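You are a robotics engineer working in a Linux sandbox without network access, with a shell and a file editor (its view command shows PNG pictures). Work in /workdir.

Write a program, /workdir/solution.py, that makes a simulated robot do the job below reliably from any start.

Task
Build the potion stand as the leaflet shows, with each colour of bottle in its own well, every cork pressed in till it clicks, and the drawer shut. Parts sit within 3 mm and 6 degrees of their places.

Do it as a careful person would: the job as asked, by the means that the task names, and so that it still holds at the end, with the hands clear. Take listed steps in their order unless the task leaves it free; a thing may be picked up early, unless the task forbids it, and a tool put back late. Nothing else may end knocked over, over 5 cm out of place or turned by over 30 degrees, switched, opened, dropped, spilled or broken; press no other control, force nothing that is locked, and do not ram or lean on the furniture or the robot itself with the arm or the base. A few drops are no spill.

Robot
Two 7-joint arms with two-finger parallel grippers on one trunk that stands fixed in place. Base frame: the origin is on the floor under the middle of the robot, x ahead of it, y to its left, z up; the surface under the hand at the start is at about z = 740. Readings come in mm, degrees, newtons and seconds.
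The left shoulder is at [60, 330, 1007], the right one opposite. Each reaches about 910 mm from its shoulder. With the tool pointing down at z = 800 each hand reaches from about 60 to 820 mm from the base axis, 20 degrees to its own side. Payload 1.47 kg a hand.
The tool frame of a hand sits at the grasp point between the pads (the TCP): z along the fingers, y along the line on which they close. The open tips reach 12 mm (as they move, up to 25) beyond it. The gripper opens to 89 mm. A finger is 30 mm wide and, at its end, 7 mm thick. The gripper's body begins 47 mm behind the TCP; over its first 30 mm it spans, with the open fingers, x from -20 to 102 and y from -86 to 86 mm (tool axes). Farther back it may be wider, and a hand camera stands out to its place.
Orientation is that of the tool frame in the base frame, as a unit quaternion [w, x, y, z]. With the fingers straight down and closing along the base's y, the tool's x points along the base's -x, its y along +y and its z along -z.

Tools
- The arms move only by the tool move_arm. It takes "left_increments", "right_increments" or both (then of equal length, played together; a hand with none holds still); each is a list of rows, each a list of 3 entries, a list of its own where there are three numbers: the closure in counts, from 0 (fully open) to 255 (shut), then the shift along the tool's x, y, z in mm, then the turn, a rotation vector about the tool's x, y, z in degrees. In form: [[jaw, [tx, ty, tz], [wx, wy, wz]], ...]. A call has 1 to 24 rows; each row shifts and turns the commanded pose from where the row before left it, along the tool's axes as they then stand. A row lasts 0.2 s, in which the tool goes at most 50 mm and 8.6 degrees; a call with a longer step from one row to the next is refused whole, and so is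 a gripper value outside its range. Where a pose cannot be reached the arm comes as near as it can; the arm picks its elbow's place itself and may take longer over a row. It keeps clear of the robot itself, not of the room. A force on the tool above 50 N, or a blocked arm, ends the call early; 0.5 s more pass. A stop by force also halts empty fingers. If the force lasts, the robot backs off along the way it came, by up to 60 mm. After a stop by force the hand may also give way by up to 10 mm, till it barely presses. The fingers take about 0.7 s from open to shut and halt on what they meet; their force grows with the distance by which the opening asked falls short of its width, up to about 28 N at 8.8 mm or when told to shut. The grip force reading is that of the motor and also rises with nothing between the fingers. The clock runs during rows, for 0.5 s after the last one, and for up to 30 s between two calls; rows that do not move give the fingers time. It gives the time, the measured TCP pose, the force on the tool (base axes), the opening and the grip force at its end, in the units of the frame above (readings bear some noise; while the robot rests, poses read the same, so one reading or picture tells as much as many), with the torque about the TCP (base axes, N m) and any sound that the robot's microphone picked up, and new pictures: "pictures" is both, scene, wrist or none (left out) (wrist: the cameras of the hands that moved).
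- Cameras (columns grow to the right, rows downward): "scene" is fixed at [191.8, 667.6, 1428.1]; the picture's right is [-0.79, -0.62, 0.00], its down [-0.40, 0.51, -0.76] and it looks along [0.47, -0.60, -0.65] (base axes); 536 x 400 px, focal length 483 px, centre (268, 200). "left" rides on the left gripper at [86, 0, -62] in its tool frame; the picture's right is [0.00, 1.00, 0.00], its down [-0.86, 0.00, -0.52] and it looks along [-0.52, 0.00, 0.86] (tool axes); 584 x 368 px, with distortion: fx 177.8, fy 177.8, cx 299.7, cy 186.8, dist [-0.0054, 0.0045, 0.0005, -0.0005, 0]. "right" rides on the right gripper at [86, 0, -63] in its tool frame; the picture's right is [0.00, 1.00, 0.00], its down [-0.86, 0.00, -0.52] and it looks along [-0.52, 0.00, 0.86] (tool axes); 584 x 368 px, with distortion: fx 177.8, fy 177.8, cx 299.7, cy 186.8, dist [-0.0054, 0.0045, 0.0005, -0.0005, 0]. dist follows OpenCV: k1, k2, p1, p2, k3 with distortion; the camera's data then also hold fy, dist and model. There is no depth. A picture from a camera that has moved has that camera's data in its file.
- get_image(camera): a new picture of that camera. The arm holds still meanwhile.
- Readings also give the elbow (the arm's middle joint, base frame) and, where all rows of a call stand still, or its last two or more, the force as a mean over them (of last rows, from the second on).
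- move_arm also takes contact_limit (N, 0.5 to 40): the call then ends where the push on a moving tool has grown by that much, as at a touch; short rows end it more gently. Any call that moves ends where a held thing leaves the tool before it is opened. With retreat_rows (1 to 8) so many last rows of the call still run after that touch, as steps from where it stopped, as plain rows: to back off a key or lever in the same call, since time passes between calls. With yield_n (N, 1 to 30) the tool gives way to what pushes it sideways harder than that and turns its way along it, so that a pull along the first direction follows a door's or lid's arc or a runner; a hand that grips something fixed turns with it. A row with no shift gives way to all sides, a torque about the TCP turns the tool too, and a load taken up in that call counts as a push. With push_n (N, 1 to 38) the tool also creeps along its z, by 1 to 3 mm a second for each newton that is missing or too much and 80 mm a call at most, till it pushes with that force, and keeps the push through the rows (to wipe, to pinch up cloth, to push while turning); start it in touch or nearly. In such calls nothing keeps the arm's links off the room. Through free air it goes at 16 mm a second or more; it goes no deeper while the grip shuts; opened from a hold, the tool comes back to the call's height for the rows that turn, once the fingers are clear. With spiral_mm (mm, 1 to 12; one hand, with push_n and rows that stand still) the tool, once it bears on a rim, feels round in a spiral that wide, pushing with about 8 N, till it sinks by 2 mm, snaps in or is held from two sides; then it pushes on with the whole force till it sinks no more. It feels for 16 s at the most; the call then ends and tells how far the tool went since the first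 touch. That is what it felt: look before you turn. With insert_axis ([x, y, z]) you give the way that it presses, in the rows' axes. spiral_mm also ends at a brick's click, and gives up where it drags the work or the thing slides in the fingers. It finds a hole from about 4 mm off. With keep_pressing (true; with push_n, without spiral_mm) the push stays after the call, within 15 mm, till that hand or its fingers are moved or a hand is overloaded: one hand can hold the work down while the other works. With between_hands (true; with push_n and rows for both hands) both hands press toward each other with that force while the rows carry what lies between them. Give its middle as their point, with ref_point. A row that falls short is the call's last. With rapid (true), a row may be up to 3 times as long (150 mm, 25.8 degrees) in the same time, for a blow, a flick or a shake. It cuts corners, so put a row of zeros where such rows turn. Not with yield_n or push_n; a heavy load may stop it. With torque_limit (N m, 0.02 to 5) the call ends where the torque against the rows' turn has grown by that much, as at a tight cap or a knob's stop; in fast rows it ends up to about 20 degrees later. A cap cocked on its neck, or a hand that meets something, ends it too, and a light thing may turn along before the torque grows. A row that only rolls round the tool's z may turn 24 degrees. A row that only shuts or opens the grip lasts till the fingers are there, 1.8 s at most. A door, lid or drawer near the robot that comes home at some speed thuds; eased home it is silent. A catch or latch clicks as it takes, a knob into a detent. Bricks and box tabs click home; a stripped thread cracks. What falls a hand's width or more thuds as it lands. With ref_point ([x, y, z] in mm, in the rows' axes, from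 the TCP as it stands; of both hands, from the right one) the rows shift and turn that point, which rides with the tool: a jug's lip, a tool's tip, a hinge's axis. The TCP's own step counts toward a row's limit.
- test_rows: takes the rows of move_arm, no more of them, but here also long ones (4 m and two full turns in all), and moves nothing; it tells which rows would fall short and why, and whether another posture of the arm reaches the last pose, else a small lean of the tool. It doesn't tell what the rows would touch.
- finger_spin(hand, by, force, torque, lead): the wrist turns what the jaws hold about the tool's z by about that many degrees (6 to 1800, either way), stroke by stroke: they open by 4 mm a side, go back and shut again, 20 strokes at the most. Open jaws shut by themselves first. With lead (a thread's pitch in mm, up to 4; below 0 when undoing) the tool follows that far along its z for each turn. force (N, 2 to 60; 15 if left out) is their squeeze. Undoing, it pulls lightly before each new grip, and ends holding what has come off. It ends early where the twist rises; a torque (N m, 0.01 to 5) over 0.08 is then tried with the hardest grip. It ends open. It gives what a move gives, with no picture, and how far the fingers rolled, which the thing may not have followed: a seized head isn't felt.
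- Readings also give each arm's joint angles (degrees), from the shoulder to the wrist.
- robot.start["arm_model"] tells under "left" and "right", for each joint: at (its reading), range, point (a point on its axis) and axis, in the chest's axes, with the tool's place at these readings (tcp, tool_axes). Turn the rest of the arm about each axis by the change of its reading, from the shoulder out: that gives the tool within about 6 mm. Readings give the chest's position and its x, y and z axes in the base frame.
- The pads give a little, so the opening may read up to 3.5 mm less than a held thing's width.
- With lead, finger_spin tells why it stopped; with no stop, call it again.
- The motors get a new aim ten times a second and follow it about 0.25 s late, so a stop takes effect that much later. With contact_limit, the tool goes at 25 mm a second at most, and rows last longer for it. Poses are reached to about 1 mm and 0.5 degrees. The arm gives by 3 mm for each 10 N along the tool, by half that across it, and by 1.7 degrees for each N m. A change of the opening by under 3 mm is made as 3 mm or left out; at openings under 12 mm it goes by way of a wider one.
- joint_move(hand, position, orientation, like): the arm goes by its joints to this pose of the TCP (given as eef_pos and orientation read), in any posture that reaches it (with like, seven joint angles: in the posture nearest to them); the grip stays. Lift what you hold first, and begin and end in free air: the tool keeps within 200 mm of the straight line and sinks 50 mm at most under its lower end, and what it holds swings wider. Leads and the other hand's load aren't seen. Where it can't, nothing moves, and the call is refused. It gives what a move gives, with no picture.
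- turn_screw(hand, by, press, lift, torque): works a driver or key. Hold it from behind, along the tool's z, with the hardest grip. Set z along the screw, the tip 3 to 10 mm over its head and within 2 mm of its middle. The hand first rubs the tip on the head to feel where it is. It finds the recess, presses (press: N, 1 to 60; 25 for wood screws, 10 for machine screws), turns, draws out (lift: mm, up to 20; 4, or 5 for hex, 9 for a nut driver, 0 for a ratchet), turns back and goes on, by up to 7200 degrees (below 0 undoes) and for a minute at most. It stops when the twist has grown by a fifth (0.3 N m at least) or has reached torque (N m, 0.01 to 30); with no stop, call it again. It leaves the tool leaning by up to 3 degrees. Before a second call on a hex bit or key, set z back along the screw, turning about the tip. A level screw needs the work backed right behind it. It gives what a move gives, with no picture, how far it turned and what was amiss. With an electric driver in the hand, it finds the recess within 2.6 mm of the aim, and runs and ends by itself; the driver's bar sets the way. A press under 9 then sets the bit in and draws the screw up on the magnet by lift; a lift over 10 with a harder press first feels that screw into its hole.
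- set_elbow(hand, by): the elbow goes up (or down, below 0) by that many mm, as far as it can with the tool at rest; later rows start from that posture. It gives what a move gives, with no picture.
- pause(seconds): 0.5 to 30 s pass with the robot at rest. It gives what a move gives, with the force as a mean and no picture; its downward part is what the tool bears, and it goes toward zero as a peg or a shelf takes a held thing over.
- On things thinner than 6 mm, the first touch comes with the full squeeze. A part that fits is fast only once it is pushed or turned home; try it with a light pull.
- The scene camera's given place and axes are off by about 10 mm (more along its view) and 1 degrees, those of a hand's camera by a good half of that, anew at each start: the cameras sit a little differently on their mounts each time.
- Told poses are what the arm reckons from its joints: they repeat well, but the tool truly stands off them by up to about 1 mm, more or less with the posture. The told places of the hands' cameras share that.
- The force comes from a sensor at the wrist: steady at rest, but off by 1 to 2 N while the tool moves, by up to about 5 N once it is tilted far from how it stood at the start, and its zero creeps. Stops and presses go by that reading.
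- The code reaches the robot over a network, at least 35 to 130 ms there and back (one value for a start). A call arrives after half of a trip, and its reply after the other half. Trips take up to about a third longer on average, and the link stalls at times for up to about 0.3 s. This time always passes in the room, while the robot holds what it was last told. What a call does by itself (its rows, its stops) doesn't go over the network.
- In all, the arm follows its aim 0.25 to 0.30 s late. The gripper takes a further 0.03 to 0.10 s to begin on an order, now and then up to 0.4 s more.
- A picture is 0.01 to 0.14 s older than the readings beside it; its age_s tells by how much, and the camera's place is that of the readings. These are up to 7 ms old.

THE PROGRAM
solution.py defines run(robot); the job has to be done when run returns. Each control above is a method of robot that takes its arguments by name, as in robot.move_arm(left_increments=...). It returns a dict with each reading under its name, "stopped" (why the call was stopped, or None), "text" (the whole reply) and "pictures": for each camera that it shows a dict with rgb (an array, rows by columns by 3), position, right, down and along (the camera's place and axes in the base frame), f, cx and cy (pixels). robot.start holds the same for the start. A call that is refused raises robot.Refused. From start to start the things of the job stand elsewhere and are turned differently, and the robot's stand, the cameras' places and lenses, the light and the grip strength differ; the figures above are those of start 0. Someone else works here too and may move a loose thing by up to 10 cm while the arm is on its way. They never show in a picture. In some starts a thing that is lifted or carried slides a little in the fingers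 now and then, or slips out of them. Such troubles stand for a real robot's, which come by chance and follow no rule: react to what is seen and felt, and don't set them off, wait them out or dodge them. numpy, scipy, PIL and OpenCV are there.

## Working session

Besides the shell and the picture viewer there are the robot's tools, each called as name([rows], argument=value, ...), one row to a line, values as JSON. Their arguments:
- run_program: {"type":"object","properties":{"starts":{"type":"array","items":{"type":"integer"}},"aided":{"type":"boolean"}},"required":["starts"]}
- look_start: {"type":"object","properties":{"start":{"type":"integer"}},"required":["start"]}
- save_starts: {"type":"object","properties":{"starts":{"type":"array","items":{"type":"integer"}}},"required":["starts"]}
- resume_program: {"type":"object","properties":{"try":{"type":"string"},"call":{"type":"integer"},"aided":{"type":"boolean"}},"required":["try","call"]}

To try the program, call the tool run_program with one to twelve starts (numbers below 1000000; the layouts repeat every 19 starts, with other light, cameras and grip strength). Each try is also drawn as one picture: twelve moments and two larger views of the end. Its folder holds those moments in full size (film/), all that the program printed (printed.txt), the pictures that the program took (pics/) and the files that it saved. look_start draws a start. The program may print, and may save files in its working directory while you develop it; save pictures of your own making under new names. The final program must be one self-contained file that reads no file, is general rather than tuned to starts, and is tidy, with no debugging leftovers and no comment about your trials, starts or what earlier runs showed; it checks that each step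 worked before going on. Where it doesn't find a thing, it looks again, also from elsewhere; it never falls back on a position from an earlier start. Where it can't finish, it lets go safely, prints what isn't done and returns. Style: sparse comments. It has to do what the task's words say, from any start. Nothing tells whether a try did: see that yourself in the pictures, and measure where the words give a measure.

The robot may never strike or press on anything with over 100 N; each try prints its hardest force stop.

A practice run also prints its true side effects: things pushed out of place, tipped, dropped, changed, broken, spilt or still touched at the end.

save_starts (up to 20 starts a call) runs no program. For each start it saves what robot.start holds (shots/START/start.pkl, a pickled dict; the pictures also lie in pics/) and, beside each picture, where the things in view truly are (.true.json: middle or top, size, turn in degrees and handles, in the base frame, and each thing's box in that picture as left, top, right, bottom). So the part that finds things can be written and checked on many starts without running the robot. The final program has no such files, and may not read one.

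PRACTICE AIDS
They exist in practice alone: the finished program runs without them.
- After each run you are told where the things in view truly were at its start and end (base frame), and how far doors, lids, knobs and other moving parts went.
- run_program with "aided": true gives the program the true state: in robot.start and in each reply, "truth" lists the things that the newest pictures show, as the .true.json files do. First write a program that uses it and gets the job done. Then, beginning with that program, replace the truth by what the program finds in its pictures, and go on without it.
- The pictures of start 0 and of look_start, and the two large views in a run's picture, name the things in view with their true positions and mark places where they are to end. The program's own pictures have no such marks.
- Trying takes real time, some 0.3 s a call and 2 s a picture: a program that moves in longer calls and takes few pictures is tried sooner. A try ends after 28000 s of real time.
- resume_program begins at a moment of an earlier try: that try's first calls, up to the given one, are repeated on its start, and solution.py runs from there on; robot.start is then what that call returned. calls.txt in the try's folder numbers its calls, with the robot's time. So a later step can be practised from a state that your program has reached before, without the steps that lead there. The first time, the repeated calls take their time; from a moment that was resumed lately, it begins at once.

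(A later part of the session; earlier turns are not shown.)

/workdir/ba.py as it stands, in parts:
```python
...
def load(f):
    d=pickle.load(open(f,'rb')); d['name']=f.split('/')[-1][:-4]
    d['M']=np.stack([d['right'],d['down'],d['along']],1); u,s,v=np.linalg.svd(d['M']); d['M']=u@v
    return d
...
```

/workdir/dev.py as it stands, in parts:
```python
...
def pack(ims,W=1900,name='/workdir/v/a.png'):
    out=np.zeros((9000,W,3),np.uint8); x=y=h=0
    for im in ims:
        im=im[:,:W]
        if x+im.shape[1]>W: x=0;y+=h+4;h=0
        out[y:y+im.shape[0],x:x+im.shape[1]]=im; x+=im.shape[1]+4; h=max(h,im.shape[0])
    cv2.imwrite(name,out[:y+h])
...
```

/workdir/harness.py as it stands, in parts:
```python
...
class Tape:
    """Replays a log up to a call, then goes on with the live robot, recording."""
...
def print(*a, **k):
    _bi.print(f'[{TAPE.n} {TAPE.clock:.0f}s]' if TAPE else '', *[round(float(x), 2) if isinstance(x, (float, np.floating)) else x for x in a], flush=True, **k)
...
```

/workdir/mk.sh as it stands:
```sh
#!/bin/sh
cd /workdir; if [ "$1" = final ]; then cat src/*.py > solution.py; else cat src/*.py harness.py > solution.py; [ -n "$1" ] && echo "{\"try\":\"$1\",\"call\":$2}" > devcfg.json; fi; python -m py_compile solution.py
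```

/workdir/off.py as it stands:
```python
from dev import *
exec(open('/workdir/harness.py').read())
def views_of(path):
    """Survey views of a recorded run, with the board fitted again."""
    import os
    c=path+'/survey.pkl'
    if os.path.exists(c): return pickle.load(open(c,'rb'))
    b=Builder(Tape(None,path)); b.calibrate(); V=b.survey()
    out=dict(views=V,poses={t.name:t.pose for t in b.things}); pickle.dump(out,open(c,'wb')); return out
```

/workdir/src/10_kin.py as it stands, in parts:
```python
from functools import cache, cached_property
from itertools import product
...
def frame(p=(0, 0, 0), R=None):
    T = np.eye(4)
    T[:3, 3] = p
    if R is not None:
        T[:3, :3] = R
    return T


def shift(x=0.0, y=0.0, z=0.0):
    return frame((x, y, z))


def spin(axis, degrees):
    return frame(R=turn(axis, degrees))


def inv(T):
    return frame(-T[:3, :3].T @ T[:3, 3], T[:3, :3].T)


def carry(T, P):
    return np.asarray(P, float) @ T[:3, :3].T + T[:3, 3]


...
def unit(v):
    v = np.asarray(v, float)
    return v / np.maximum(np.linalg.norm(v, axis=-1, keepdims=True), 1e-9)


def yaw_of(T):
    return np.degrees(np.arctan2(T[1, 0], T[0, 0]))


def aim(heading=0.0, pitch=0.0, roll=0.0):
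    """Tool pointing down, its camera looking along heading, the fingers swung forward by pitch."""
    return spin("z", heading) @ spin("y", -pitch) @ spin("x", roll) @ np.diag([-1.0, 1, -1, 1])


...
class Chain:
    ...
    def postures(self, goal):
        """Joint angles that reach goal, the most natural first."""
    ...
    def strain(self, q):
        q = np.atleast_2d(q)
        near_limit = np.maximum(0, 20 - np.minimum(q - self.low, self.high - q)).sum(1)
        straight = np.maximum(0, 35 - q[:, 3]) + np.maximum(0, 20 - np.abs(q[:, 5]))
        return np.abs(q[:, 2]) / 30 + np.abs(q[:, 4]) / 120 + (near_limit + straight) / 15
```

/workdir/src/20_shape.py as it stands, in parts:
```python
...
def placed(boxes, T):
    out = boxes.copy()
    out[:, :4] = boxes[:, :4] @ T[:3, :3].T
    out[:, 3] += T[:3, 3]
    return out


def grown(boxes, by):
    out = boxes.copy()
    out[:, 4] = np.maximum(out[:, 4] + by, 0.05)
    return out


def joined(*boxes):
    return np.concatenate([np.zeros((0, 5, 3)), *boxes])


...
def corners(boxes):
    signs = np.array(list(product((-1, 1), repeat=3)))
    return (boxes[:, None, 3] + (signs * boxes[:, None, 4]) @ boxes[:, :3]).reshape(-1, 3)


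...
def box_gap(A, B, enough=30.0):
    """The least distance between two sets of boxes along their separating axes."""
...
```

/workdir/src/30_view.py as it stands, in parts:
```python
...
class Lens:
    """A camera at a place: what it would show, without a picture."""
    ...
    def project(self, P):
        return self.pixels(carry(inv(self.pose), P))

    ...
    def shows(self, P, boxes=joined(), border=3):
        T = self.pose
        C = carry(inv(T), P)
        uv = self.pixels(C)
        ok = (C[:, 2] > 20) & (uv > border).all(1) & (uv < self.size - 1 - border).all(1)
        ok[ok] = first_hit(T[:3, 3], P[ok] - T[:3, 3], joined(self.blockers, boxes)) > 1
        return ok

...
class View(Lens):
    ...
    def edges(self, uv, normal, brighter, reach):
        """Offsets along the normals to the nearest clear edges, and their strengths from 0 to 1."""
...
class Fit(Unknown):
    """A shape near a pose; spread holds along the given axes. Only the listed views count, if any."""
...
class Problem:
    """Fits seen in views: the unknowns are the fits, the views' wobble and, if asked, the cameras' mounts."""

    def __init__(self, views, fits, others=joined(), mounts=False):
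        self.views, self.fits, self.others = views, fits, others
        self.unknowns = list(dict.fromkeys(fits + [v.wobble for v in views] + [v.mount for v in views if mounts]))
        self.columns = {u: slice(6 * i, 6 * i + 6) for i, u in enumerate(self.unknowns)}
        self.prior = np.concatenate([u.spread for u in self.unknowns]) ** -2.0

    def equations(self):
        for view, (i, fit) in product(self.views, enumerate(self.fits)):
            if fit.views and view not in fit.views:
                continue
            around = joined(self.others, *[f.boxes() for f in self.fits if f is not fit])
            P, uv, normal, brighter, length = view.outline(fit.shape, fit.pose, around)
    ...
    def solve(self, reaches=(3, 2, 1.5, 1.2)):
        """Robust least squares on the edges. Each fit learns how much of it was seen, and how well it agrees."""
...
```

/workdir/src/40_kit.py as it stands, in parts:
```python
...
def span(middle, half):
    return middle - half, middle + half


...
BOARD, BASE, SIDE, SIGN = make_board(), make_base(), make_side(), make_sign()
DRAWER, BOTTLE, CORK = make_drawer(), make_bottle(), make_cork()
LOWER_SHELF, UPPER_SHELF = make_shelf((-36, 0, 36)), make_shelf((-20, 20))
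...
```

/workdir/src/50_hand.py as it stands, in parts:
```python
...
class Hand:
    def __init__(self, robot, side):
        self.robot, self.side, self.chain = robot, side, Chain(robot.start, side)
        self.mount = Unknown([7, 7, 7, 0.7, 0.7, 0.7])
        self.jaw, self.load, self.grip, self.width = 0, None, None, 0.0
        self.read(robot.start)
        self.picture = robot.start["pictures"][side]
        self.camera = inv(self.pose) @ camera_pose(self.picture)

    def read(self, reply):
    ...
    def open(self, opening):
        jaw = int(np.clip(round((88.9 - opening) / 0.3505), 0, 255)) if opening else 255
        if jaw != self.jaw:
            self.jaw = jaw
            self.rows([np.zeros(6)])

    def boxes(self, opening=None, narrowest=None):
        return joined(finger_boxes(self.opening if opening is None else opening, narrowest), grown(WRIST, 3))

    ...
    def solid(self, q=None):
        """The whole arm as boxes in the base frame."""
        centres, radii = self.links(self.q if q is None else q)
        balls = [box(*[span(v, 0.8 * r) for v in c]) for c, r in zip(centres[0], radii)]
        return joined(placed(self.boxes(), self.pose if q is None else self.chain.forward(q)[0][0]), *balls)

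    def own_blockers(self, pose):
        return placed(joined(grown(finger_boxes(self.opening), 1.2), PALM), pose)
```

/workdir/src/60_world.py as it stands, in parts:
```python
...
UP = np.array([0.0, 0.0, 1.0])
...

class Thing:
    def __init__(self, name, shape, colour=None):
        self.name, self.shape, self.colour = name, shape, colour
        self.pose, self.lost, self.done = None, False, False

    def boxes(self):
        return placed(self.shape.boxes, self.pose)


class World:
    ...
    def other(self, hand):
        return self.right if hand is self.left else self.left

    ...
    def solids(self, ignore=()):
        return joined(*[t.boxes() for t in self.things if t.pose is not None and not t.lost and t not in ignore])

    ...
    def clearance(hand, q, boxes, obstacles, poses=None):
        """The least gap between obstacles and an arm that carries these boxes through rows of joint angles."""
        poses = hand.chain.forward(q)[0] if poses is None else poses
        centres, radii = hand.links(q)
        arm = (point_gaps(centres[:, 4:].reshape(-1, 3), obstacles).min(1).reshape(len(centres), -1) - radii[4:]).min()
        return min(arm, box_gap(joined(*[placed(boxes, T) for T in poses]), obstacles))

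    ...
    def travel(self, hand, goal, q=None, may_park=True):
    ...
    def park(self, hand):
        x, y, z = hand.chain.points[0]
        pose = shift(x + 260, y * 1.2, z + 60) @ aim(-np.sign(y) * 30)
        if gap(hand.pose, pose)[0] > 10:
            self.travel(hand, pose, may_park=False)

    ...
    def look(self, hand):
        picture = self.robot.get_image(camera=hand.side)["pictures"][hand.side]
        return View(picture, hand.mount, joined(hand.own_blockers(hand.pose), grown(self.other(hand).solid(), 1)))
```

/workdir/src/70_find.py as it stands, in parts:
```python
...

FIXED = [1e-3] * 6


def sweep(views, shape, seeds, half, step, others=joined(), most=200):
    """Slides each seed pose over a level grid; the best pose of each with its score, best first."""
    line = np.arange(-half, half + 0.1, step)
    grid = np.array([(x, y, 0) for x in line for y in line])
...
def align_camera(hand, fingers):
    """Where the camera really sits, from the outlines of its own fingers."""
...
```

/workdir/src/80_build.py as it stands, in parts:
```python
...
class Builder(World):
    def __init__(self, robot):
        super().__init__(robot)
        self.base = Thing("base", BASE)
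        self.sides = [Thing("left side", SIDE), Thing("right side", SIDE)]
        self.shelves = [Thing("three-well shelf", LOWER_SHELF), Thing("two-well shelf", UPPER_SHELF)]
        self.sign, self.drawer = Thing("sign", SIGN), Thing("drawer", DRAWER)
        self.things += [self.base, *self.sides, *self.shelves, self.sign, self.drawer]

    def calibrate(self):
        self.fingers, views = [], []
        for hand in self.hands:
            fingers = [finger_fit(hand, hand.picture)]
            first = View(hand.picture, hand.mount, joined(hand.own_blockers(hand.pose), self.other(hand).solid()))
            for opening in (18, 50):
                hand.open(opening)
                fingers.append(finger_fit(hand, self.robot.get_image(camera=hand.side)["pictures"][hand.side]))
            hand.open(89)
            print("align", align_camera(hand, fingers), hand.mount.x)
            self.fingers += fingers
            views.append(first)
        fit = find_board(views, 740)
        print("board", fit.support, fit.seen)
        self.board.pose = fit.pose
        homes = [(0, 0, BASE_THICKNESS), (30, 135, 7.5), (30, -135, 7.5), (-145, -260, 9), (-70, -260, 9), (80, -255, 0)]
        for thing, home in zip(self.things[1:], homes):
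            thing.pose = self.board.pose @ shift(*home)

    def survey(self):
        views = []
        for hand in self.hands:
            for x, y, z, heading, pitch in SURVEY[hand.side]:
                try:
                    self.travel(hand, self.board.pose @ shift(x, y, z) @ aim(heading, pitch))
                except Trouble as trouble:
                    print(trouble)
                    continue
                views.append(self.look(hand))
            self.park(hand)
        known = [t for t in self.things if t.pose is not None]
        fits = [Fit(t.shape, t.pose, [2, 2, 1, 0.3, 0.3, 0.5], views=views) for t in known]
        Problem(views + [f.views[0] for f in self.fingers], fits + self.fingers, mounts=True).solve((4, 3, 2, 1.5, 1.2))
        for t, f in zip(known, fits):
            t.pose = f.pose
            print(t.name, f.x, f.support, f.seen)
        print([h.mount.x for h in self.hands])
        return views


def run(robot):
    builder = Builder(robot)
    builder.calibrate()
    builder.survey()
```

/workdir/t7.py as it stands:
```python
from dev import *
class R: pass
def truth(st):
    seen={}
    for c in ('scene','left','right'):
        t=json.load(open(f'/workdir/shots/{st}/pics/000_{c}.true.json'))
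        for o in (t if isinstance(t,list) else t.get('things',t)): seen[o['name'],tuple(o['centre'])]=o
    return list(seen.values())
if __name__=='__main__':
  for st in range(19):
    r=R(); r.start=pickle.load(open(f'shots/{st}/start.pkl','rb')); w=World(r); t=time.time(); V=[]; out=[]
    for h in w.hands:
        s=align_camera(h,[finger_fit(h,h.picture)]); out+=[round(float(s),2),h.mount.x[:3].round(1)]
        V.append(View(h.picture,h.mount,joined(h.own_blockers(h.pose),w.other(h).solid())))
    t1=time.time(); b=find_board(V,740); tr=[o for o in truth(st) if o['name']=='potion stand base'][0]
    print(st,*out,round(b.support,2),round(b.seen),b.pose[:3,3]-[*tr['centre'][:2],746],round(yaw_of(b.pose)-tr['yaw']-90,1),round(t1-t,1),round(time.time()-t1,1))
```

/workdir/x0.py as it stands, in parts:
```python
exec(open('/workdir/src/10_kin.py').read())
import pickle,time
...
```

View /workdir/v/a.png

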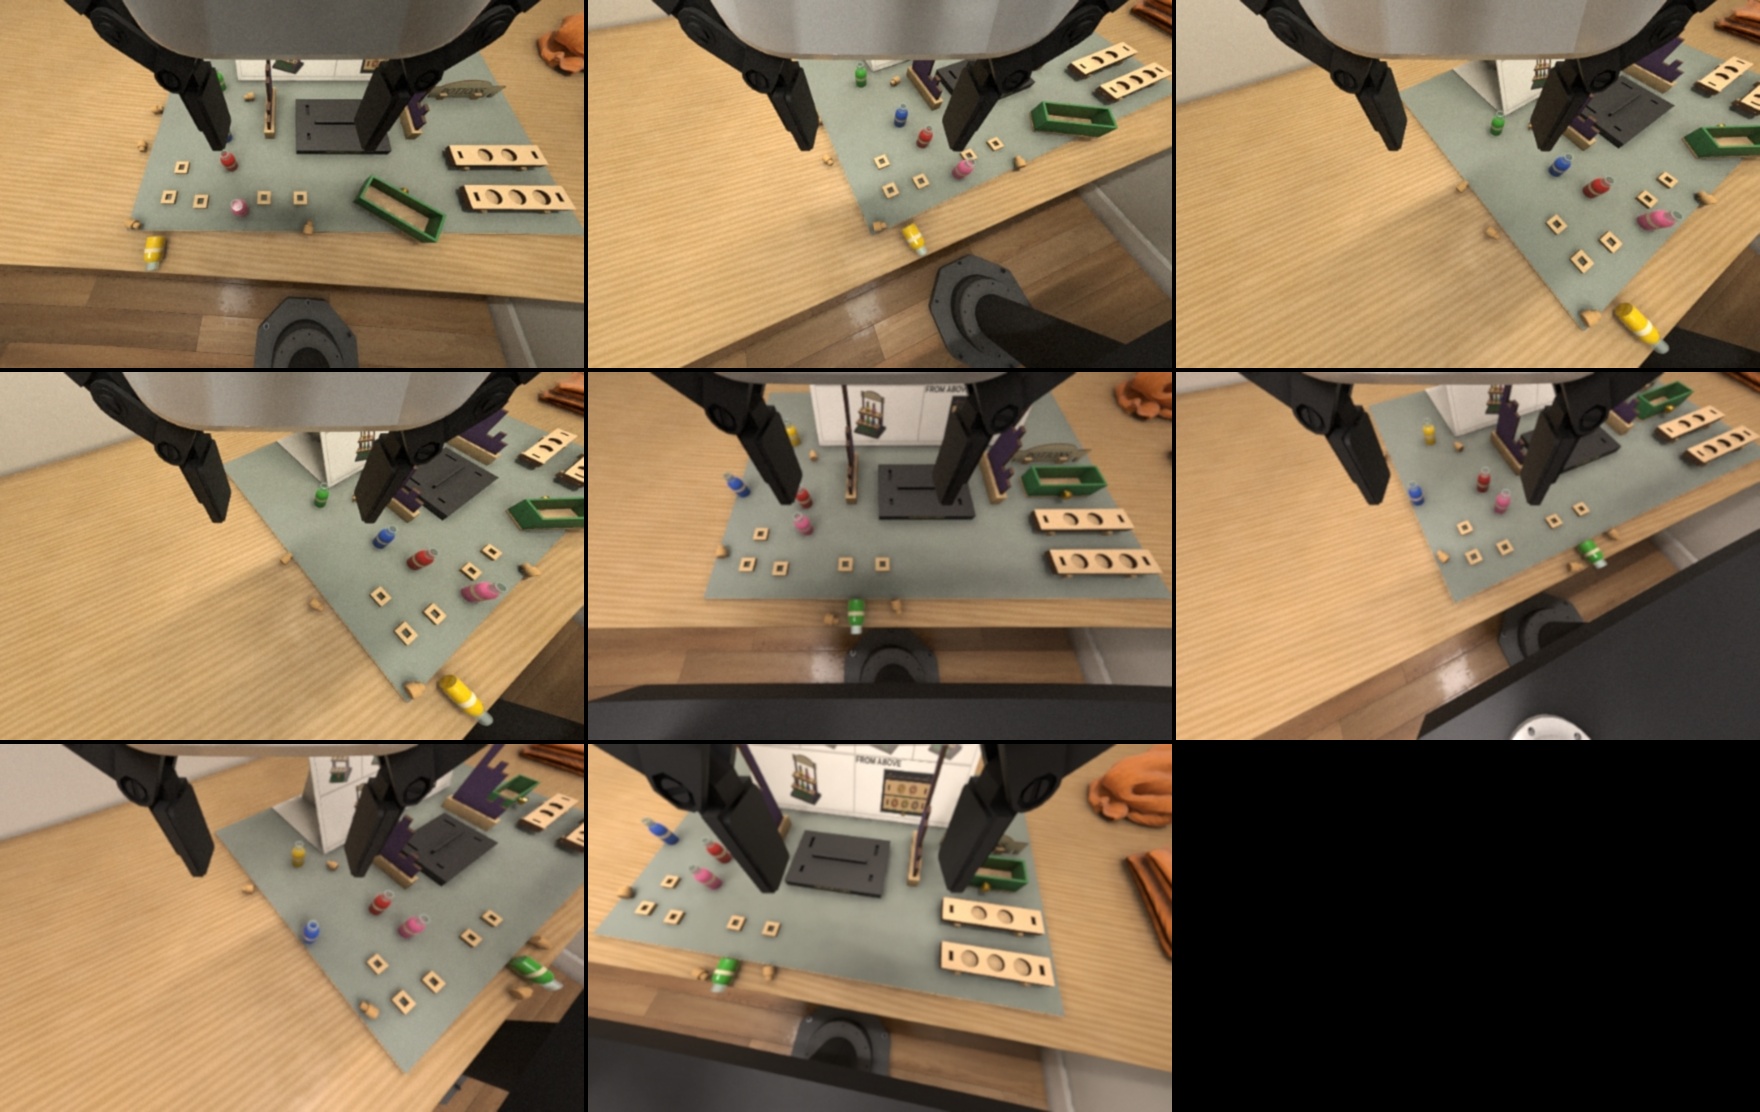

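```bash
cd /workdir
python - <<'E'
import re
p='src/60_world.py'; s=open(p).read()
s=s.replace('''    def __init__(self, name, shape, colour=None):
        self.name, self.shape, self.colour = name, shape, colour
''','''    def __init__(self, name, shape, tint=None, seat=None):
        self.name, self.shape, self.tint, self.seat = name, shape, tint, seat
''')
s=s.replace('''        return View(picture, hand.mount, joined(hand.own_blockers(hand.pose), grown(self.other(hand).solid(), 1)))
''','''        view = View(picture, hand.mount, joined(hand.own_blockers(hand.pose), grown(self.other(hand).solid(), 1)))
        P = carry(self.board.pose, patch((-190, 110), span(0, 350), 20))
        u, v = np.rint(view.project(P[view.shows(P + UP, self.solids())])).astype(int).T
        if hand.white is None or len(u) > 150:
            hand.white = np.median(view.image[v, u] if len(u) > 20 else view.image.reshape(-1, 3), 0)
        view.white = hand.white
        return view

    def reachable(self, hand, pose, margin=20.0, obstacles=None):
        """Joint angles for an empty hand at a pose, clear of everything; else None."""
        obstacles = self.obstacles() if obstacles is None else obstacles
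        if box_gap(placed(hand.boxes(), pose), obstacles) >= margin:
            for q in hand.chain.postures(pose)[:3]:
                if hand.chain.strain(q) < 4 and self.clearance(hand, q, hand.boxes(), obstacles) >= margin:
                    return q
        return None

    def survey(self, points, times=2.0):
        """Yields views from above till each of these points on the table has been seen well enough."""
        low, high = points.min(0), points.max(0)
        places = patch((low[0] - 40, high[0]), (low[1], high[1]), 75, self.board.pose[2, 3])
        options = []
        for hand, p, height, swung in product(self.hands, places, (150, 215), (-60, 0, 60)):
            x, y, _ = p - hand.chain.points[0]
            pose = frame(p + height * UP) @ aim(np.degrees(np.arctan2(y, x)) + swung, -8)
            if 280 < np.hypot(x, y) < 720 and box_gap(placed(hand.boxes(), pose), self.solids()) > 20:
                lens = Lens(hand.picture, pose @ hand.camera, hand.mount, hand.own_blockers(pose))
                eye = lens.pose[:3, 3]
                near = np.clip((400 - np.linalg.norm(points - eye, axis=1)) / 160, 0, 1)
                near[near > 0] *= lens.shows(points[near > 0] + 8 * UP, self.solids(), 12)
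                options.append((hand, pose, eye, near))
        need, hand = np.full(len(points), times), None

        def gain(option):
            return np.minimum(option[3], need).mean() * (1 if option[0] is hand else 0.6)

        while options and need.mean() > 0.03 * times:
            options.sort(key=gain)
            if gain(options[-1]) < 0.012:
                break
            mover, pose, eye, near = options.pop()
            q = self.reachable(mover, pose)
            if q is not None:
                if hand not in (None, mover):
                    self.park(hand)
                hand = mover
                with suppress(Trouble):
                    self.travel(hand, pose, q)
                    need = np.maximum(need - near, 0)
                    options = [o for o in options if np.linalg.norm(o[2] - eye) > 70]
                    yield self.look(hand)
''')
s=s.replace('''class Thing:''','''def patch(x, y, step, z=0.0):
    """A level grid of points."""
    lines = [np.linspace(a, b, int((b - a) / step) + 1) for a, b in (x, y)]
    return np.stack(np.meshgrid(*lines, [z], indexing="ij"), -1).reshape(-1, 3)


class Thing:''')
open(p,'w').write(s)
p='src/10_kin.py'; s=open(p).read()
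s=s.replace("from functools","from contextlib import suppress\nfrom functools"); open(p,'w').write(s)
p='src/50_hand.py'; s=open(p).read()
s=s.replace("        self.read(robot.start)\n","        self.white = None\n        self.read(robot.start)\n"); open(p,'w').write(s)
p='src/80_build.py'; s=open(p).read()
s=re.sub(r'SURVEY = .*?\]\}\n','',s,flags=re.S)
a=s.index('    def survey(self):'); b=s.index('        known = [t for')
s=s[:a]+'''    def take_stock(self):
        bench = joined_points = np.r_[patch((-260, 110), (-380, 420), 30), patch((130, 200), (220, 420), 30), patch((130, 200), (-380, -220), 30)]
        views = list(self.survey(carry(self.board.pose, bench)))
        print(len(views))
'''+s[b:]
s=s.replace('builder.survey()','builder.take_stock()').replace('            print(t.name, f.x, f.support, f.seen)\n','').replace('        print([h.mount.x for h in self.hands])\n','').replace('print("align", align_camera(hand, fingers), hand.mount.x)','align_camera(hand, fingers)').replace('        print("board", fit.support, fit.seen)\n','')
open(p,'w').write(s)
E
sed -i 's/V=b.survey()/V=b.take_stock()/' off.py; ./mk.sh; cat > t13.py <<'E'
from dev import *
from t7 import truth
out=pickle.load(open('starts.pkl','rb'))
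for st,(V,B,T) in enumerate(out):
    o=[o for o in T if o['name']=='herb drawer'][0]
    print(st,B[:2,3].round(),round(yaw_of(B)),'drawer',carry(inv(B),o['centre'])[:2].round(),round((o['yaw']+90-yaw_of(B)+180)%360-180))
E
python t13.py
```

```text
0 [676.  23.] 3 drawer [-159.  -72.] 146
1 [ 577. -105.] 2 drawer [   6. -253.] 0
2 [ 480. -121.] 1 drawer [   5. -254.] 0
3 [508.  25.] -5 drawer [   5. -254.] 1
4 [631.  21.] 0 drawer [   8. -253.] 0
5 [529.  72.] -1 drawer [  -4. -215.] -4
6 [611. -65.] -1 drawer [-178.    1.] -142
7 [664. -57.] -1 drawer [   4. -255.] 0
8 [441. -64.] 1 drawer [-134.  -86.] 173
9 [495. -18.] 0 drawer [   5. -254.] 0
10 [556.  29.] 1 drawer [   5. -255.] 0
11 [490.  -7.] 0 drawer [ 167. -288.] -107
12 [625. -14.] 2 drawer [   6. -254.] 0
13 [490.  -8.] 0 drawer [   5. -254.] 0
14 [601.  85.] 2 drawer [ 165. -267.] 74
15 [561.  38.] 0 drawer [   7. -305.] -1
16 [ 537. -119.] -1 drawer [  13. -299.] -165
17 [588.  51.] 0 drawer [   5. -254.] 0
18 [510. -87.] 2 drawer [   8. -315.] 1
```

run_program(starts=[5,7,13,0])

```text
start 5: the program ran to its end; ended at 115 s after 63 calls; force stops 0; side effects: none; picture: runs/009_start5/film.png
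truly, at the start (base frame, mm): potion stand base middle [529.0, 72.0, 757.0], turned -91.0 degrees; stepped side middle [561.0, 207.0, 830.0], turned -1.0 degrees; stepped side middle [556.0, -63.0, 830.0], turned -1.0 degrees; three-well shelf middle [378.0, -185.0, 760.0], turned -91.0 degrees; two-well shelf middle [453.0, -186.0, 760.0], turned -91.0 degrees; potions sign middle [603.0, -184.0, 766.0], turned -91.0 degrees; herb drawer middle [520.0, -143.0, 762.0], turned -95.0 degrees; potion bottle middle [453.0, 195.0, 769.0], turned -25.0 degrees; potion bottle middle [414.0, 283.0, 769.0], turned -132.0 degrees; potion bottle middle [542.0, 335.0, 769.0], turned 174.0 degrees; potion bottle middle [567.0, 389.0, 769.0], turned -99.0 degrees; potion bottle middle [376.0, 427.0, 769.0], turned -162.0 degrees; cork middle [338.0, 257.0, 753.0], turned 35.0 degrees; cork middle [497.0, 249.0, 753.0], turned -14.0 degrees; cork middle [638.0, 390.0, 754.0], turned -85.0 degrees; cork middle [578.0, 442.0, 750.0], turned 69.0 degrees
truly, at the end (base frame, mm): potion stand base middle [529.0, 72.0, 757.0], turned -91.0 degrees; stepped side middle [561.0, 207.0, 830.0], turned -1.0 degrees; stepped side middle [556.0, -63.0, 830.0], turned -1.0 degrees; two-well shelf middle [453.0, -186.0, 760.0], turned -91.0 degrees; potions sign middle [603.0, -184.0, 766.0], turned -91.0 degrees; herb drawer middle [520.0, -143.0, 762.0], turned -95.0 degrees; potion bottle middle [453.0, 195.0, 769.0], turned -25.0 degrees; potion bottle middle [414.0, 283.0, 769.0], turned -132.0 degrees; potion bottle middle [542.0, 335.0, 769.0], turned 174.0 degrees; potion bottle middle [567.0, 389.0, 769.0], turned -99.0 degrees; potion bottle middle [376.0, 427.0, 769.0],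 turned -162.0 degrees; cork middle [338.0, 257.0, 753.0], turned 35.0 degrees; cork middle [497.0, 249.0, 753.0], turned -14.0 degrees; cork middle [638.0, 390.0, 754.0], turned -85.0 degrees; cork middle [578.0, 442.0, 750.0], turned 69.0 degrees; cork middle [329.0, 109.0, 753.0], turned -71.0 degrees
[63 115s] 13
[63 115s] real time 84.37 cpu 13.04

start 7: the program ran to its end; ended at 119 s after 64 calls; force stops 0; side effects: none; picture: runs/009_start7/film.png
truly, at the start (base frame, mm): potion stand base middle [664.0, -57.0, 757.0], turned -91.0 degrees; stepped side middle [697.0, 77.0, 830.0], turned -1.0 degrees; stepped side middle [690.0, -193.0, 830.0], turned -1.0 degrees; three-well shelf middle [512.0, -313.0, 760.0], turned -91.0 degrees; two-well shelf middle [587.0, -315.0, 760.0], turned -91.0 degrees; potions sign middle [737.0, -314.0, 766.0], turned -91.0 degrees; herb drawer middle [662.0, -312.0, 762.0], turned -91.0 degrees; potion bottle middle [622.0, 156.0, 769.0], turned 142.0 degrees; potion bottle middle [793.0, 270.0, 769.0], turned -11.0 degrees; potion bottle middle [526.0, 128.0, 769.0], turned -114.0 degrees; potion bottle middle [519.0, 332.0, 751.0], turned -4.0 degrees; potion bottle middle [734.0, 278.0, 769.0], turned -57.0 degrees; cork middle [433.0, 231.0, 747.0], turned 154.0 degrees; cork middle [753.0, 43.0, 753.0], turned -28.0 degrees; cork middle [606.0, 79.0, 753.0], turned -146.0 degrees; cork middle [742.0, 141.0, 753.0], turned -2.0 degrees
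truly, at the end (base frame, mm): potion stand base middle [664.0, -57.0, 757.0], turned -91.0 degrees; stepped side middle [697.0, 77.0, 830.0], turned -1.0 degrees; stepped side middle [690.0, -193.0, 830.0], turned -1.0 degrees; three-well shelf middle [512.0, -313.0, 760.0], turned -91.0 degrees; two-well shelf middle [587.0, -315.0, 760.0], turned -91.0 degrees; potions sign middle [737.0, -314.0, 766.0], turned -91.0 degrees; herb drawer middle [662.0, -312.0, 762.0], turned -91.0 degrees; potion bottle middle [622.0, 156.0, 769.0], turned 142.0 degrees; potion bottle middle [793.0, 270.0, 769.0], turned -11.0 degrees; potion bottle middle [526.0, 128.0, 769.0], turned -114.0 degrees; potion bottle middle [519.0, 332.0, 751.0], turned -4.0 degrees; potion bottle middle [734.0, 278.0, 769.0], turned -57.0 degrees; cork middle [433.0, 231.0, 747.0], turned 154.0 degrees; cork middle [753.0, 43.0, 753.0], turned -28.0 degrees; cork middle [606.0, 79.0, 753.0], turned -146.0 degrees; cork middle [742.0, 141.0, 753.0], turned -2.0 degrees
[64 119s] 14
[64 119s] real time 88.2 cpu 14.21

start 13: the program ran to its end; ended at 106 s after 61 calls; force stops 0; side effects: none; picture: runs/009_start13/film.png
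truly, at the start (base frame, mm): potion stand base middle [490.0, -7.0, 757.0], turned -90.0 degrees; stepped side middle [520.0, 128.0, 830.0], turned 0.0 degrees; stepped side middle [520.0, -142.0, 830.0], turned 0.0 degrees; three-well shelf middle [345.0, -267.0, 760.0], turned -90.0 degrees; two-well shelf middle [420.0, -267.0, 760.0], turned -90.0 degrees; potions sign middle [570.0, -262.0, 766.0], turned -90.0 degrees; herb drawer middle [495.0, -262.0, 762.0], turned -90.0 degrees; potion bottle middle [466.0, 213.0, 769.0], turned -132.0 degrees; potion bottle middle [265.0, 113.0, 752.0], turned 91.0 degrees; potion bottle middle [491.0, 337.0, 769.0], turned -17.0 degrees; potion bottle middle [627.0, 258.0, 769.0], turned -75.0 degrees; potion bottle middle [410.0, 205.0, 769.0], turned 45.0 degrees; cork middle [580.0, 212.0, 753.0], turned 14.0 degrees; cork middle [628.0, 370.0, 748.0], turned 151.0 degrees; cork middle [260.0, 149.0, 747.0], turned -18.0 degrees; cork middle [366.0, 339.0, 753.0], turned 19.0 degrees
truly, at the end (base frame, mm): potion stand base middle [490.0, -7.0, 757.0], turned -90.0 degrees; stepped side middle [520.0, 128.0, 830.0], turned 0.0 degrees; stepped side middle [520.0, -142.0, 830.0], turned 0.0 degrees; three-well shelf middle [345.0, -267.0, 760.0], turned -90.0 degrees; two-well shelf middle [420.0, -267.0, 760.0], turned -90.0 degrees; potions sign middle [570.0, -262.0, 766.0], turned -90.0 degrees; herb drawer middle [495.0, -262.0, 762.0], turned -90.0 degrees; potion bottle middle [466.0, 213.0, 769.0], turned -132.0 degrees; potion bottle middle [265.0, 113.0, 752.0], turned 91.0 degrees; potion bottle middle [491.0, 337.0, 769.0], turned -17.0 degrees; potion bottle middle [627.0, 258.0, 769.0], turned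 -75.0 degrees; potion bottle middle [410.0, 205.0, 769.0], turned 45.0 degrees; cork middle [580.0, 212.0, 753.0], turned 14.0 degrees; cork middle [628.0, 370.0, 748.0], turned 151.0 degrees; cork middle [260.0, 149.0, 747.0], turned -18.0 degrees; cork middle [366.0, 339.0, 753.0], turned 19.0 degrees
[61 105s] 13
[61 105s] real time 79.93 cpu 12.92

start 0: the program ran to its end; ended at 137 s after 76 calls; force stops 0; side effects: none; picture: runs/009_start0/film.png
truly, at the start (base frame, mm): potion stand base middle [675.0, 23.0, 757.0], turned -87.0 degrees; stepped side middle [698.0, 159.0, 830.0], turned 3.0 degrees; stepped side middle [711.0, -110.0, 830.0], turned 3.0 degrees; three-well shelf middle [542.0, -244.0, 760.0], turned -87.0 degrees; two-well shelf middle [617.0, -240.0, 760.0], turned -87.0 degrees; potions sign middle [767.0, -228.0, 766.0], turned -87.0 degrees; herb drawer middle [520.0, -57.0, 762.0], turned 59.0 degrees; potion bottle middle [580.0, 221.0, 769.0], turned 6.0 degrees; potion bottle middle [767.0, 275.0, 769.0], turned -134.0 degrees; potion bottle middle [639.0, 240.0, 769.0], turned -83.0 degrees; potion bottle middle [428.0, 313.0, 751.0], turned 98.0 degrees; potion bottle middle [500.0, 190.0, 769.0], turned 74.0 degrees; cork middle [738.0, 208.0, 753.0], turned 105.0 degrees; cork middle [611.0, 397.0, 747.0], turned 108.0 degrees; cork middle [700.0, 394.0, 748.0], turned 38.0 degrees; cork middle [467.0, 356.0, 753.0], turned -101.0 degrees
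truly, at the end (base frame, mm): potion stand base middle [675.0, 23.0, 757.0], turned -87.0 degrees; stepped side middle [698.0, 159.0, 830.0], turned 3.0 degrees; stepped side middle [711.0, -110.0, 830.0], turned 3.0 degrees; three-well shelf middle [542.0, -244.0, 760.0], turned -87.0 degrees; two-well shelf middle [617.0, -240.0, 760.0], turned -87.0 degrees; potions sign middle [767.0, -228.0, 766.0], turned -87.0 degrees; herb drawer middle [520.0, -57.0, 762.0], turned 59.0 degrees; potion bottle middle [580.0, 221.0, 769.0], turned 6.0 degrees; potion bottle middle [767.0, 275.0, 769.0], turned -134.0 degrees; potion bottle middle [639.0, 240.0, 769.0], turned -83.0 degrees; potion bottle middle [428.0, 313.0, 751.0], turned 98.0 degrees; potion bottle middle [500.0, 190.0, 769.0], turned 74.0 degrees; cork middle [738.0, 208.0, 753.0], turned 105.0 degrees; cork middle [611.0, 397.0, 747.0], turned 108.0 degrees; cork middle [700.0, 394.0, 748.0], turned 38.0 degrees; cork middle [467.0, 356.0, 753.0], turned -101.0 degrees
[76 137s] 15
[76 137s] real time 102.99 cpu 16.23
```

```bash
cd /workdir && python - <<'E'
p='src/70_find.py'; s=open(p).read()
s+='''

def likeness(rgb, white, tint):
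    """From 0 to 1, how well colours agree with a tint: (red, blue) against green, as logarithms over the mat's."""
    light = np.log((np.maximum(rgb, 0) + 6) / (white + 6))
    chroma, size = light[..., ::2] - light[..., 1:2], np.linalg.norm(tint)
    along = chroma @ unit(tint)
    aside = chroma @ (unit(tint)[::-1] * (1, -1))
    return np.clip(2.5 * along / size - 0.75, 0, 1) * np.exp(-(aside / (0.06 + 0.15 * np.abs(along))) ** 2)


def resting(thing):
    """The ways in which a thing can lie on a level top: frames with their origin under its middle."""
    poses = []
    for R in RESTS[thing.shape]:
        P = corners(placed(thing.shape.boxes, R))
        middle = (P.min(0) + P.max(0)) / 2
        poses.append(shift(-middle[0], -middle[1], -P[:, 2].min()) @ R)
    return poses


class Search:
    """Finds loose things in a set of views: first by colour, seen from above, then by their edges."""

    STEP = 2.5

    def __init__(self, world, views, centre, half, ignore=()):
        self.world, self.views, self.ignore = world, views, list(ignore)
        n = int(half / self.STEP)
        self.grid = patch(span(centre[0], n * self.STEP), span(centre[1], n * self.STEP), self.STEP - 1e-6)
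        self.grid = self.grid.reshape(2 * n + 1, -1, 3)

    @cache
    def maps(self, z):
        """Each view laid onto a level plane, with the weight that its cells have."""
        P = self.grid.reshape(-1, 3) + z * UP
        out = []
        for view in self.views:
            weight = np.clip((460 - np.linalg.norm(P - view.pose[:3, 3], axis=1)) / 250, 0, 1) ** 2
            near = np.nonzero(weight)[0]
            weight[near] *= view.shows(P[near], grown(self.world.solids(self.ignore), 1.5))
            uv = np.float32(view.project(P)).reshape(*self.grid.shape[:2], 2)
            top = cv2.remap(view.image, uv, None, cv2.INTER_LINEAR, borderMode=cv2.BORDER_REPLICATE)
            out.append((top, np.float32(weight).reshape(top.shape[:2]), view.white))
        return out

    def spots(self, thing, z, count):
        """The likeliest places of a thing whose middle is at this height."""
        size = np.sort(np.ptp(corners(thing.shape.boxes), axis=0))[1] / self.STEP
        heat = total = 0.0
        for top, weight, white in self.maps(z):
            like = likeness(top, white, thing.tint)
            if thing.shape is CORK:
                plain = cv2.medianBlur(np.uint8(np.clip(top, 0, 255)), 15)
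                odd = np.linalg.norm(np.log((top + 6) / (plain + 6.0)), axis=2)
                like = like * np.clip(odd / 0.4 - 0.15, 0, 1)
            heat = heat + np.sqrt(cv2.GaussianBlur(np.float32(like * (weight > 0)), (0, 0), size / 3)) * weight
            total = total + weight
        heat = np.float32(heat / (total + 0.1))
        self.heat = heat
        peaks = np.argwhere((heat == cv2.dilate(heat, np.ones((int(size) | 1,) * 2))) & (heat > 0.2))
        return sorted([(heat[i, j], self.grid[i, j]) for i, j in peaks], key=lambda s: -s[0])[:count]

    def fit(self, thing, p, rests):
        """The best fit of a thing that rests near a point."""
        others = grown(self.world.solids([thing, *self.ignore]), 1)
        views = [v for v in self.views if v.shows(p[None] + 10 * UP, others, 8)[0]]
        views = sorted(views, key=lambda v: np.linalg.norm(v.pose[:3, 3] - p))[:4]
        size = np.ptp(corners(thing.shape.boxes), axis=0).max()
        seeds = []
        for rest in rests:
            round_ = thing.shape in (BOTTLE, CORK) and abs(rest[2, 2]) > 0.9
            seeds += [frame(p) @ spin("z", a) @ rest for a in ([0] if round_ else range(0, 360, 20 if size < 50 else 8))]
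        best = None
        for _, seed in sweep(views, thing.shape, seeds, 4 + size / 5, 1.5 + size / 80, others)[:5]:
            fit = Fit(thing.shape, seed, [3, 3, 2, 4, 4, 10], views=views)
            Problem(views, [fit], others, steady=True).solve()
            if best is None or fit.support > best.support:
                best = fit
        return best
'''
s=s.replace('FIXED = [1e-3] * 6\n','''FIXED = [1e-3] * 6
ON_END, OVER, FLAT = spin("y", 90), spin("x", 180), spin("x", 90)
RESTS = {BOTTLE: [np.eye(4), ON_END], CORK: [ON_END, OVER, np.eye(4)], DRAWER: [np.eye(4), OVER, ON_END],
         SIDE: [FLAT, inv(FLAT)], SIGN: [ON_END, inv(ON_END)], BASE: [np.eye(4)],
         LOWER_SHELF: [np.eye(4), OVER, ON_END, inv(ON_END)], UPPER_SHELF: [np.eye(4), OVER, ON_END, inv(ON_END)]}
''')
open(p,'w').write(s)
p='src/30_view.py'; s=open(p).read()
s=s.replace('''    """Fits seen in views: the unknowns are the fits, the views' wobble and, if asked, the cameras' mounts."""

    def __init__(self, views, fits, others=joined(), mounts=False):
        self.views, self.fits, self.others = views, fits, others
        self.unknowns = list(dict.fromkeys(fits + [v.wobble for v in views] + [v.mount for v in views if mounts]))
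''','''    """Fits seen in views. Unknown are the fits, the wobble of views that aren't steady and, if asked, the mounts."""

    def __init__(self, views, fits, others=joined(), mounts=False, steady=False):
        self.views, self.fits, self.others = views, fits, others
        cameras = [v.wobble for v in views if not steady] + [v.mount for v in views if mounts]
        self.unknowns = list(dict.fromkeys(fits + cameras))
''')
open(p,'w').write(s)
E
cat > t14.py <<'E'
from off import *
from t7 import truth
import re
TINT=dict(red=(1,-.06),pink=(.62,.3),blue=(-.27,.62),green=(-.58,-.78),yellow=(.2,-1.05))
ims=[]
for st in map(int,sys.argv[1:]):
    path=glob.glob(f'runs/009_start{st}')[0]
    d=views_of(path); w=Builder(Tape(None,path)); V=d['views']; T=truth(st%19)
    for t in w.things: t.pose=d['poses'][t.name]
    B=w.board.pose; z=B[2,3]
    def near(p,name): 
        o=min([o for o in T if o['name']==name],key=lambda o:np.linalg.norm(np.array(o['centre'])-p)); return (p-o['centre']).round(1),o['yaw']
    t0=time.time(); S=Search(w,V,carry(B,[-30,20,0]),430)
    w.drawer.tint=(-.35,-.35)
    todo=[(w.drawer,20,2,'herb drawer')]+[(Thing(n,BOTTLE,c),10,2,'potion bottle') for n,c in TINT.items()]+[(Thing('cork',CORK,(.27,-.31)),4,10,'cork')]
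    for t,h,n,name in todo:
        if t.name=='cork': S=Search(w,V,carry(B,[-30,20,0]),430)
        best=None
        for heat,p in S.spots(t,z+h,n):
            p=p+UP*w.height(p); f=S.fit(t,p,resting(t)[:1 if t is w.drawer else 3])
            if f is None: continue
            P=corners(placed(t.shape.boxes,f.pose)); c=(P.min(0)+P.max(0))/2
            print(st,t.name,'heat %.2f sup %.2f seen %d'%(heat,f.support,f.seen),*near(c,name),'up',f.pose[2,2].round(1),round(np.degrees(np.arctan2(*-f.pose[1::-1,2]))))
            if best is None or f.support*heat>best[0]: best=f.support*heat,f
        if t.name!='cork': t.pose=best[1].pose; w.things.append(t)
    ims.append(cv2.resize(np.uint8(S.heat[::-1,::-1,None]*[255,255,255])[70:290],None,fx=2,fy=2)); print('time',time.time()-t0)
pack(ims,1400)
E
rm -f v/a.png; python t14.py 5 13
```

```text
13
 5 drawer heat 0.42 sup 0.55 seen 986 [  1.1 -15.6  -0.1] -95.0 up 1.0 133
 5 drawer heat 0.40 sup 0.16 seen 887 [-123.3  451.2   -0.7] -95.0 up 1.0 -100
 5 red heat 0.69 sup 0.78 seen 266 [ 0.3 -0.3 -0.2] -25.0 up 1.0 -117
 5 pink heat 0.69 sup 0.78 seen 294 [ 0.5  0.5 -0.1] -162.0 up 1.0 -50
 5 blue heat 0.65 sup 0.77 seen 310 [ 0.4 -0.1 -0.5] 174.0 up 1.0 -48
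 5 green heat 0.72 sup 0.76 seen 287 [ 0.3 -0.  -0.5] -132.0 up 1.0 -140
 5 green heat 0.37 sup 0.26 seen 58 [  55.7 -401.6  -11.6] -25.0 up -0.0 -178
 5 yellow heat 0.71 sup 0.71 seen 316 [ 0.6  0.6 -0.3] -99.0 up 1.0 63
 5 yellow heat 0.43 sup 0.36 seen 75 [  33.3 -343.3  -11.3] -25.0 up -0.0 8
 5 cork heat 0.82 sup 0.63 seen 145 [ 0.4 -0.6  1.3] 69.0 up -1.0 -98
 5 cork heat 0.81 sup 0.70 seen 129 [ 0.6  1.1 -1.3] -85.0 up -0.0 -172
 5 cork heat 0.81 sup 0.64 seen 107 [ 1.6  0.6 -1. ] -14.0 up -0.1 -105
 5 cork heat 0.76 sup 0.62 seen 131 [  -7.8 -146.3   -0.2] 35.0 up -0.0 -161
 5 cork heat 0.73 sup 0.67 seen 96 [-0.9  0.5 -1.4] 35.0 up -0.1 -53
 5 cork heat 0.73 sup 0.33 seen 74 [-39.3 -80.3  -5.4] 35.0 up 0.1 0
 5 cork heat 0.65 sup 0.25 seen 98 [ -24.9 -437.5   -4.7] 35.0 up 0.0 180
 5 cork heat 0.59 sup 0.34 seen 123 [ -39.1 -140.    -7.5] 35.0 up 0.0 3
 5 cork heat 0.59 sup 0.37 seen 57 [-39.1 -26.7  -6.1] 35.0 up 0.0 1
 5 cork heat 0.54 sup 0.27 seen 125 [ -47.3 -158.5   -6.5] 35.0 up -0.0 179
 time 18.77
13
 13 drawer heat 0.45 sup 0.59 seen 864 [13.8  6.5 -1.1] -90.0 up 1.0 -61
 13 drawer heat 0.45 sup 0.57 seen 888 [ 13.7 -14.8  -0.8] -90.0 up 1.0 -53
 13 red heat 0.67 sup 0.73 seen 264 [ 0.5 -0.5 -1.3] -132.0 up 1.0 -68
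 13 pink heat 0.74 sup 0.68 seen 234 [ 0.4  0.1 -1.2] 45.0 up 1.0 56
 13 blue heat 0.68 sup 0.74 seen 274 [ 0.2  0.1 -1.6] -17.0 up 1.0 120
 13 green heat 0.71 sup 0.70 seen 146 [ 0.8  0.5 -1.6] 91.0 up -0.0 2
 13 yellow heat 0.74 sup 0.76 seen 353 [ 0.3 -0.4 -1.4] -75.0 up 1.0 -45
 13 yellow heat 0.47 sup 0.29 seen 269 [ 212.  -379.6   14.4] 91.0 up 1.0 18
 13 cork heat 0.84 sup 0.71 seen 121 [-0.3 -1.3 -0.4] 14.0 up -0.0 15
 13 cork heat 0.79 sup 0.56 seen 112 [-0.7 -1.8 -2.1] 151.0 up -0.1 60
 13 cork heat 0.77 sup 0.67 seen 142 [ 0.1 -0.8 -1.7] 19.0 up -0.0 20
 13 cork heat 0.75 sup 0.56 seen 145 [ 20.  -95.5   0.5] -18.0 up 0.1 -161
 13 cork heat 0.71 sup 0.54 seen 70 [ 0.8  1.  -1.7] -18.0 up -0.1 -110
 13 cork heat 0.61 sup 0.32 seen 65 [ -9.5 -49.9   0.2] -18.0 up 0.1 -3
 13 cork heat 0.59 sup 0.43 seen 130 [   3.  -106.2   -2.1] -18.0 up -0.1 -180
 13 cork heat 0.58 sup 0.40 seen 125 [  -9.9 -120.9   -1.6] -18.0 up 0.1 -1
 13 cork heat 0.55 sup 0.40 seen 68 [-9.4 39.6 -0.6] -18.0 up 0.1 -1
 13 cork heat 0.54 sup 0.34 seen 127 [  -9.9 -272.6   -0.1] -18.0 up 0.1 -2
 time 17.19
```

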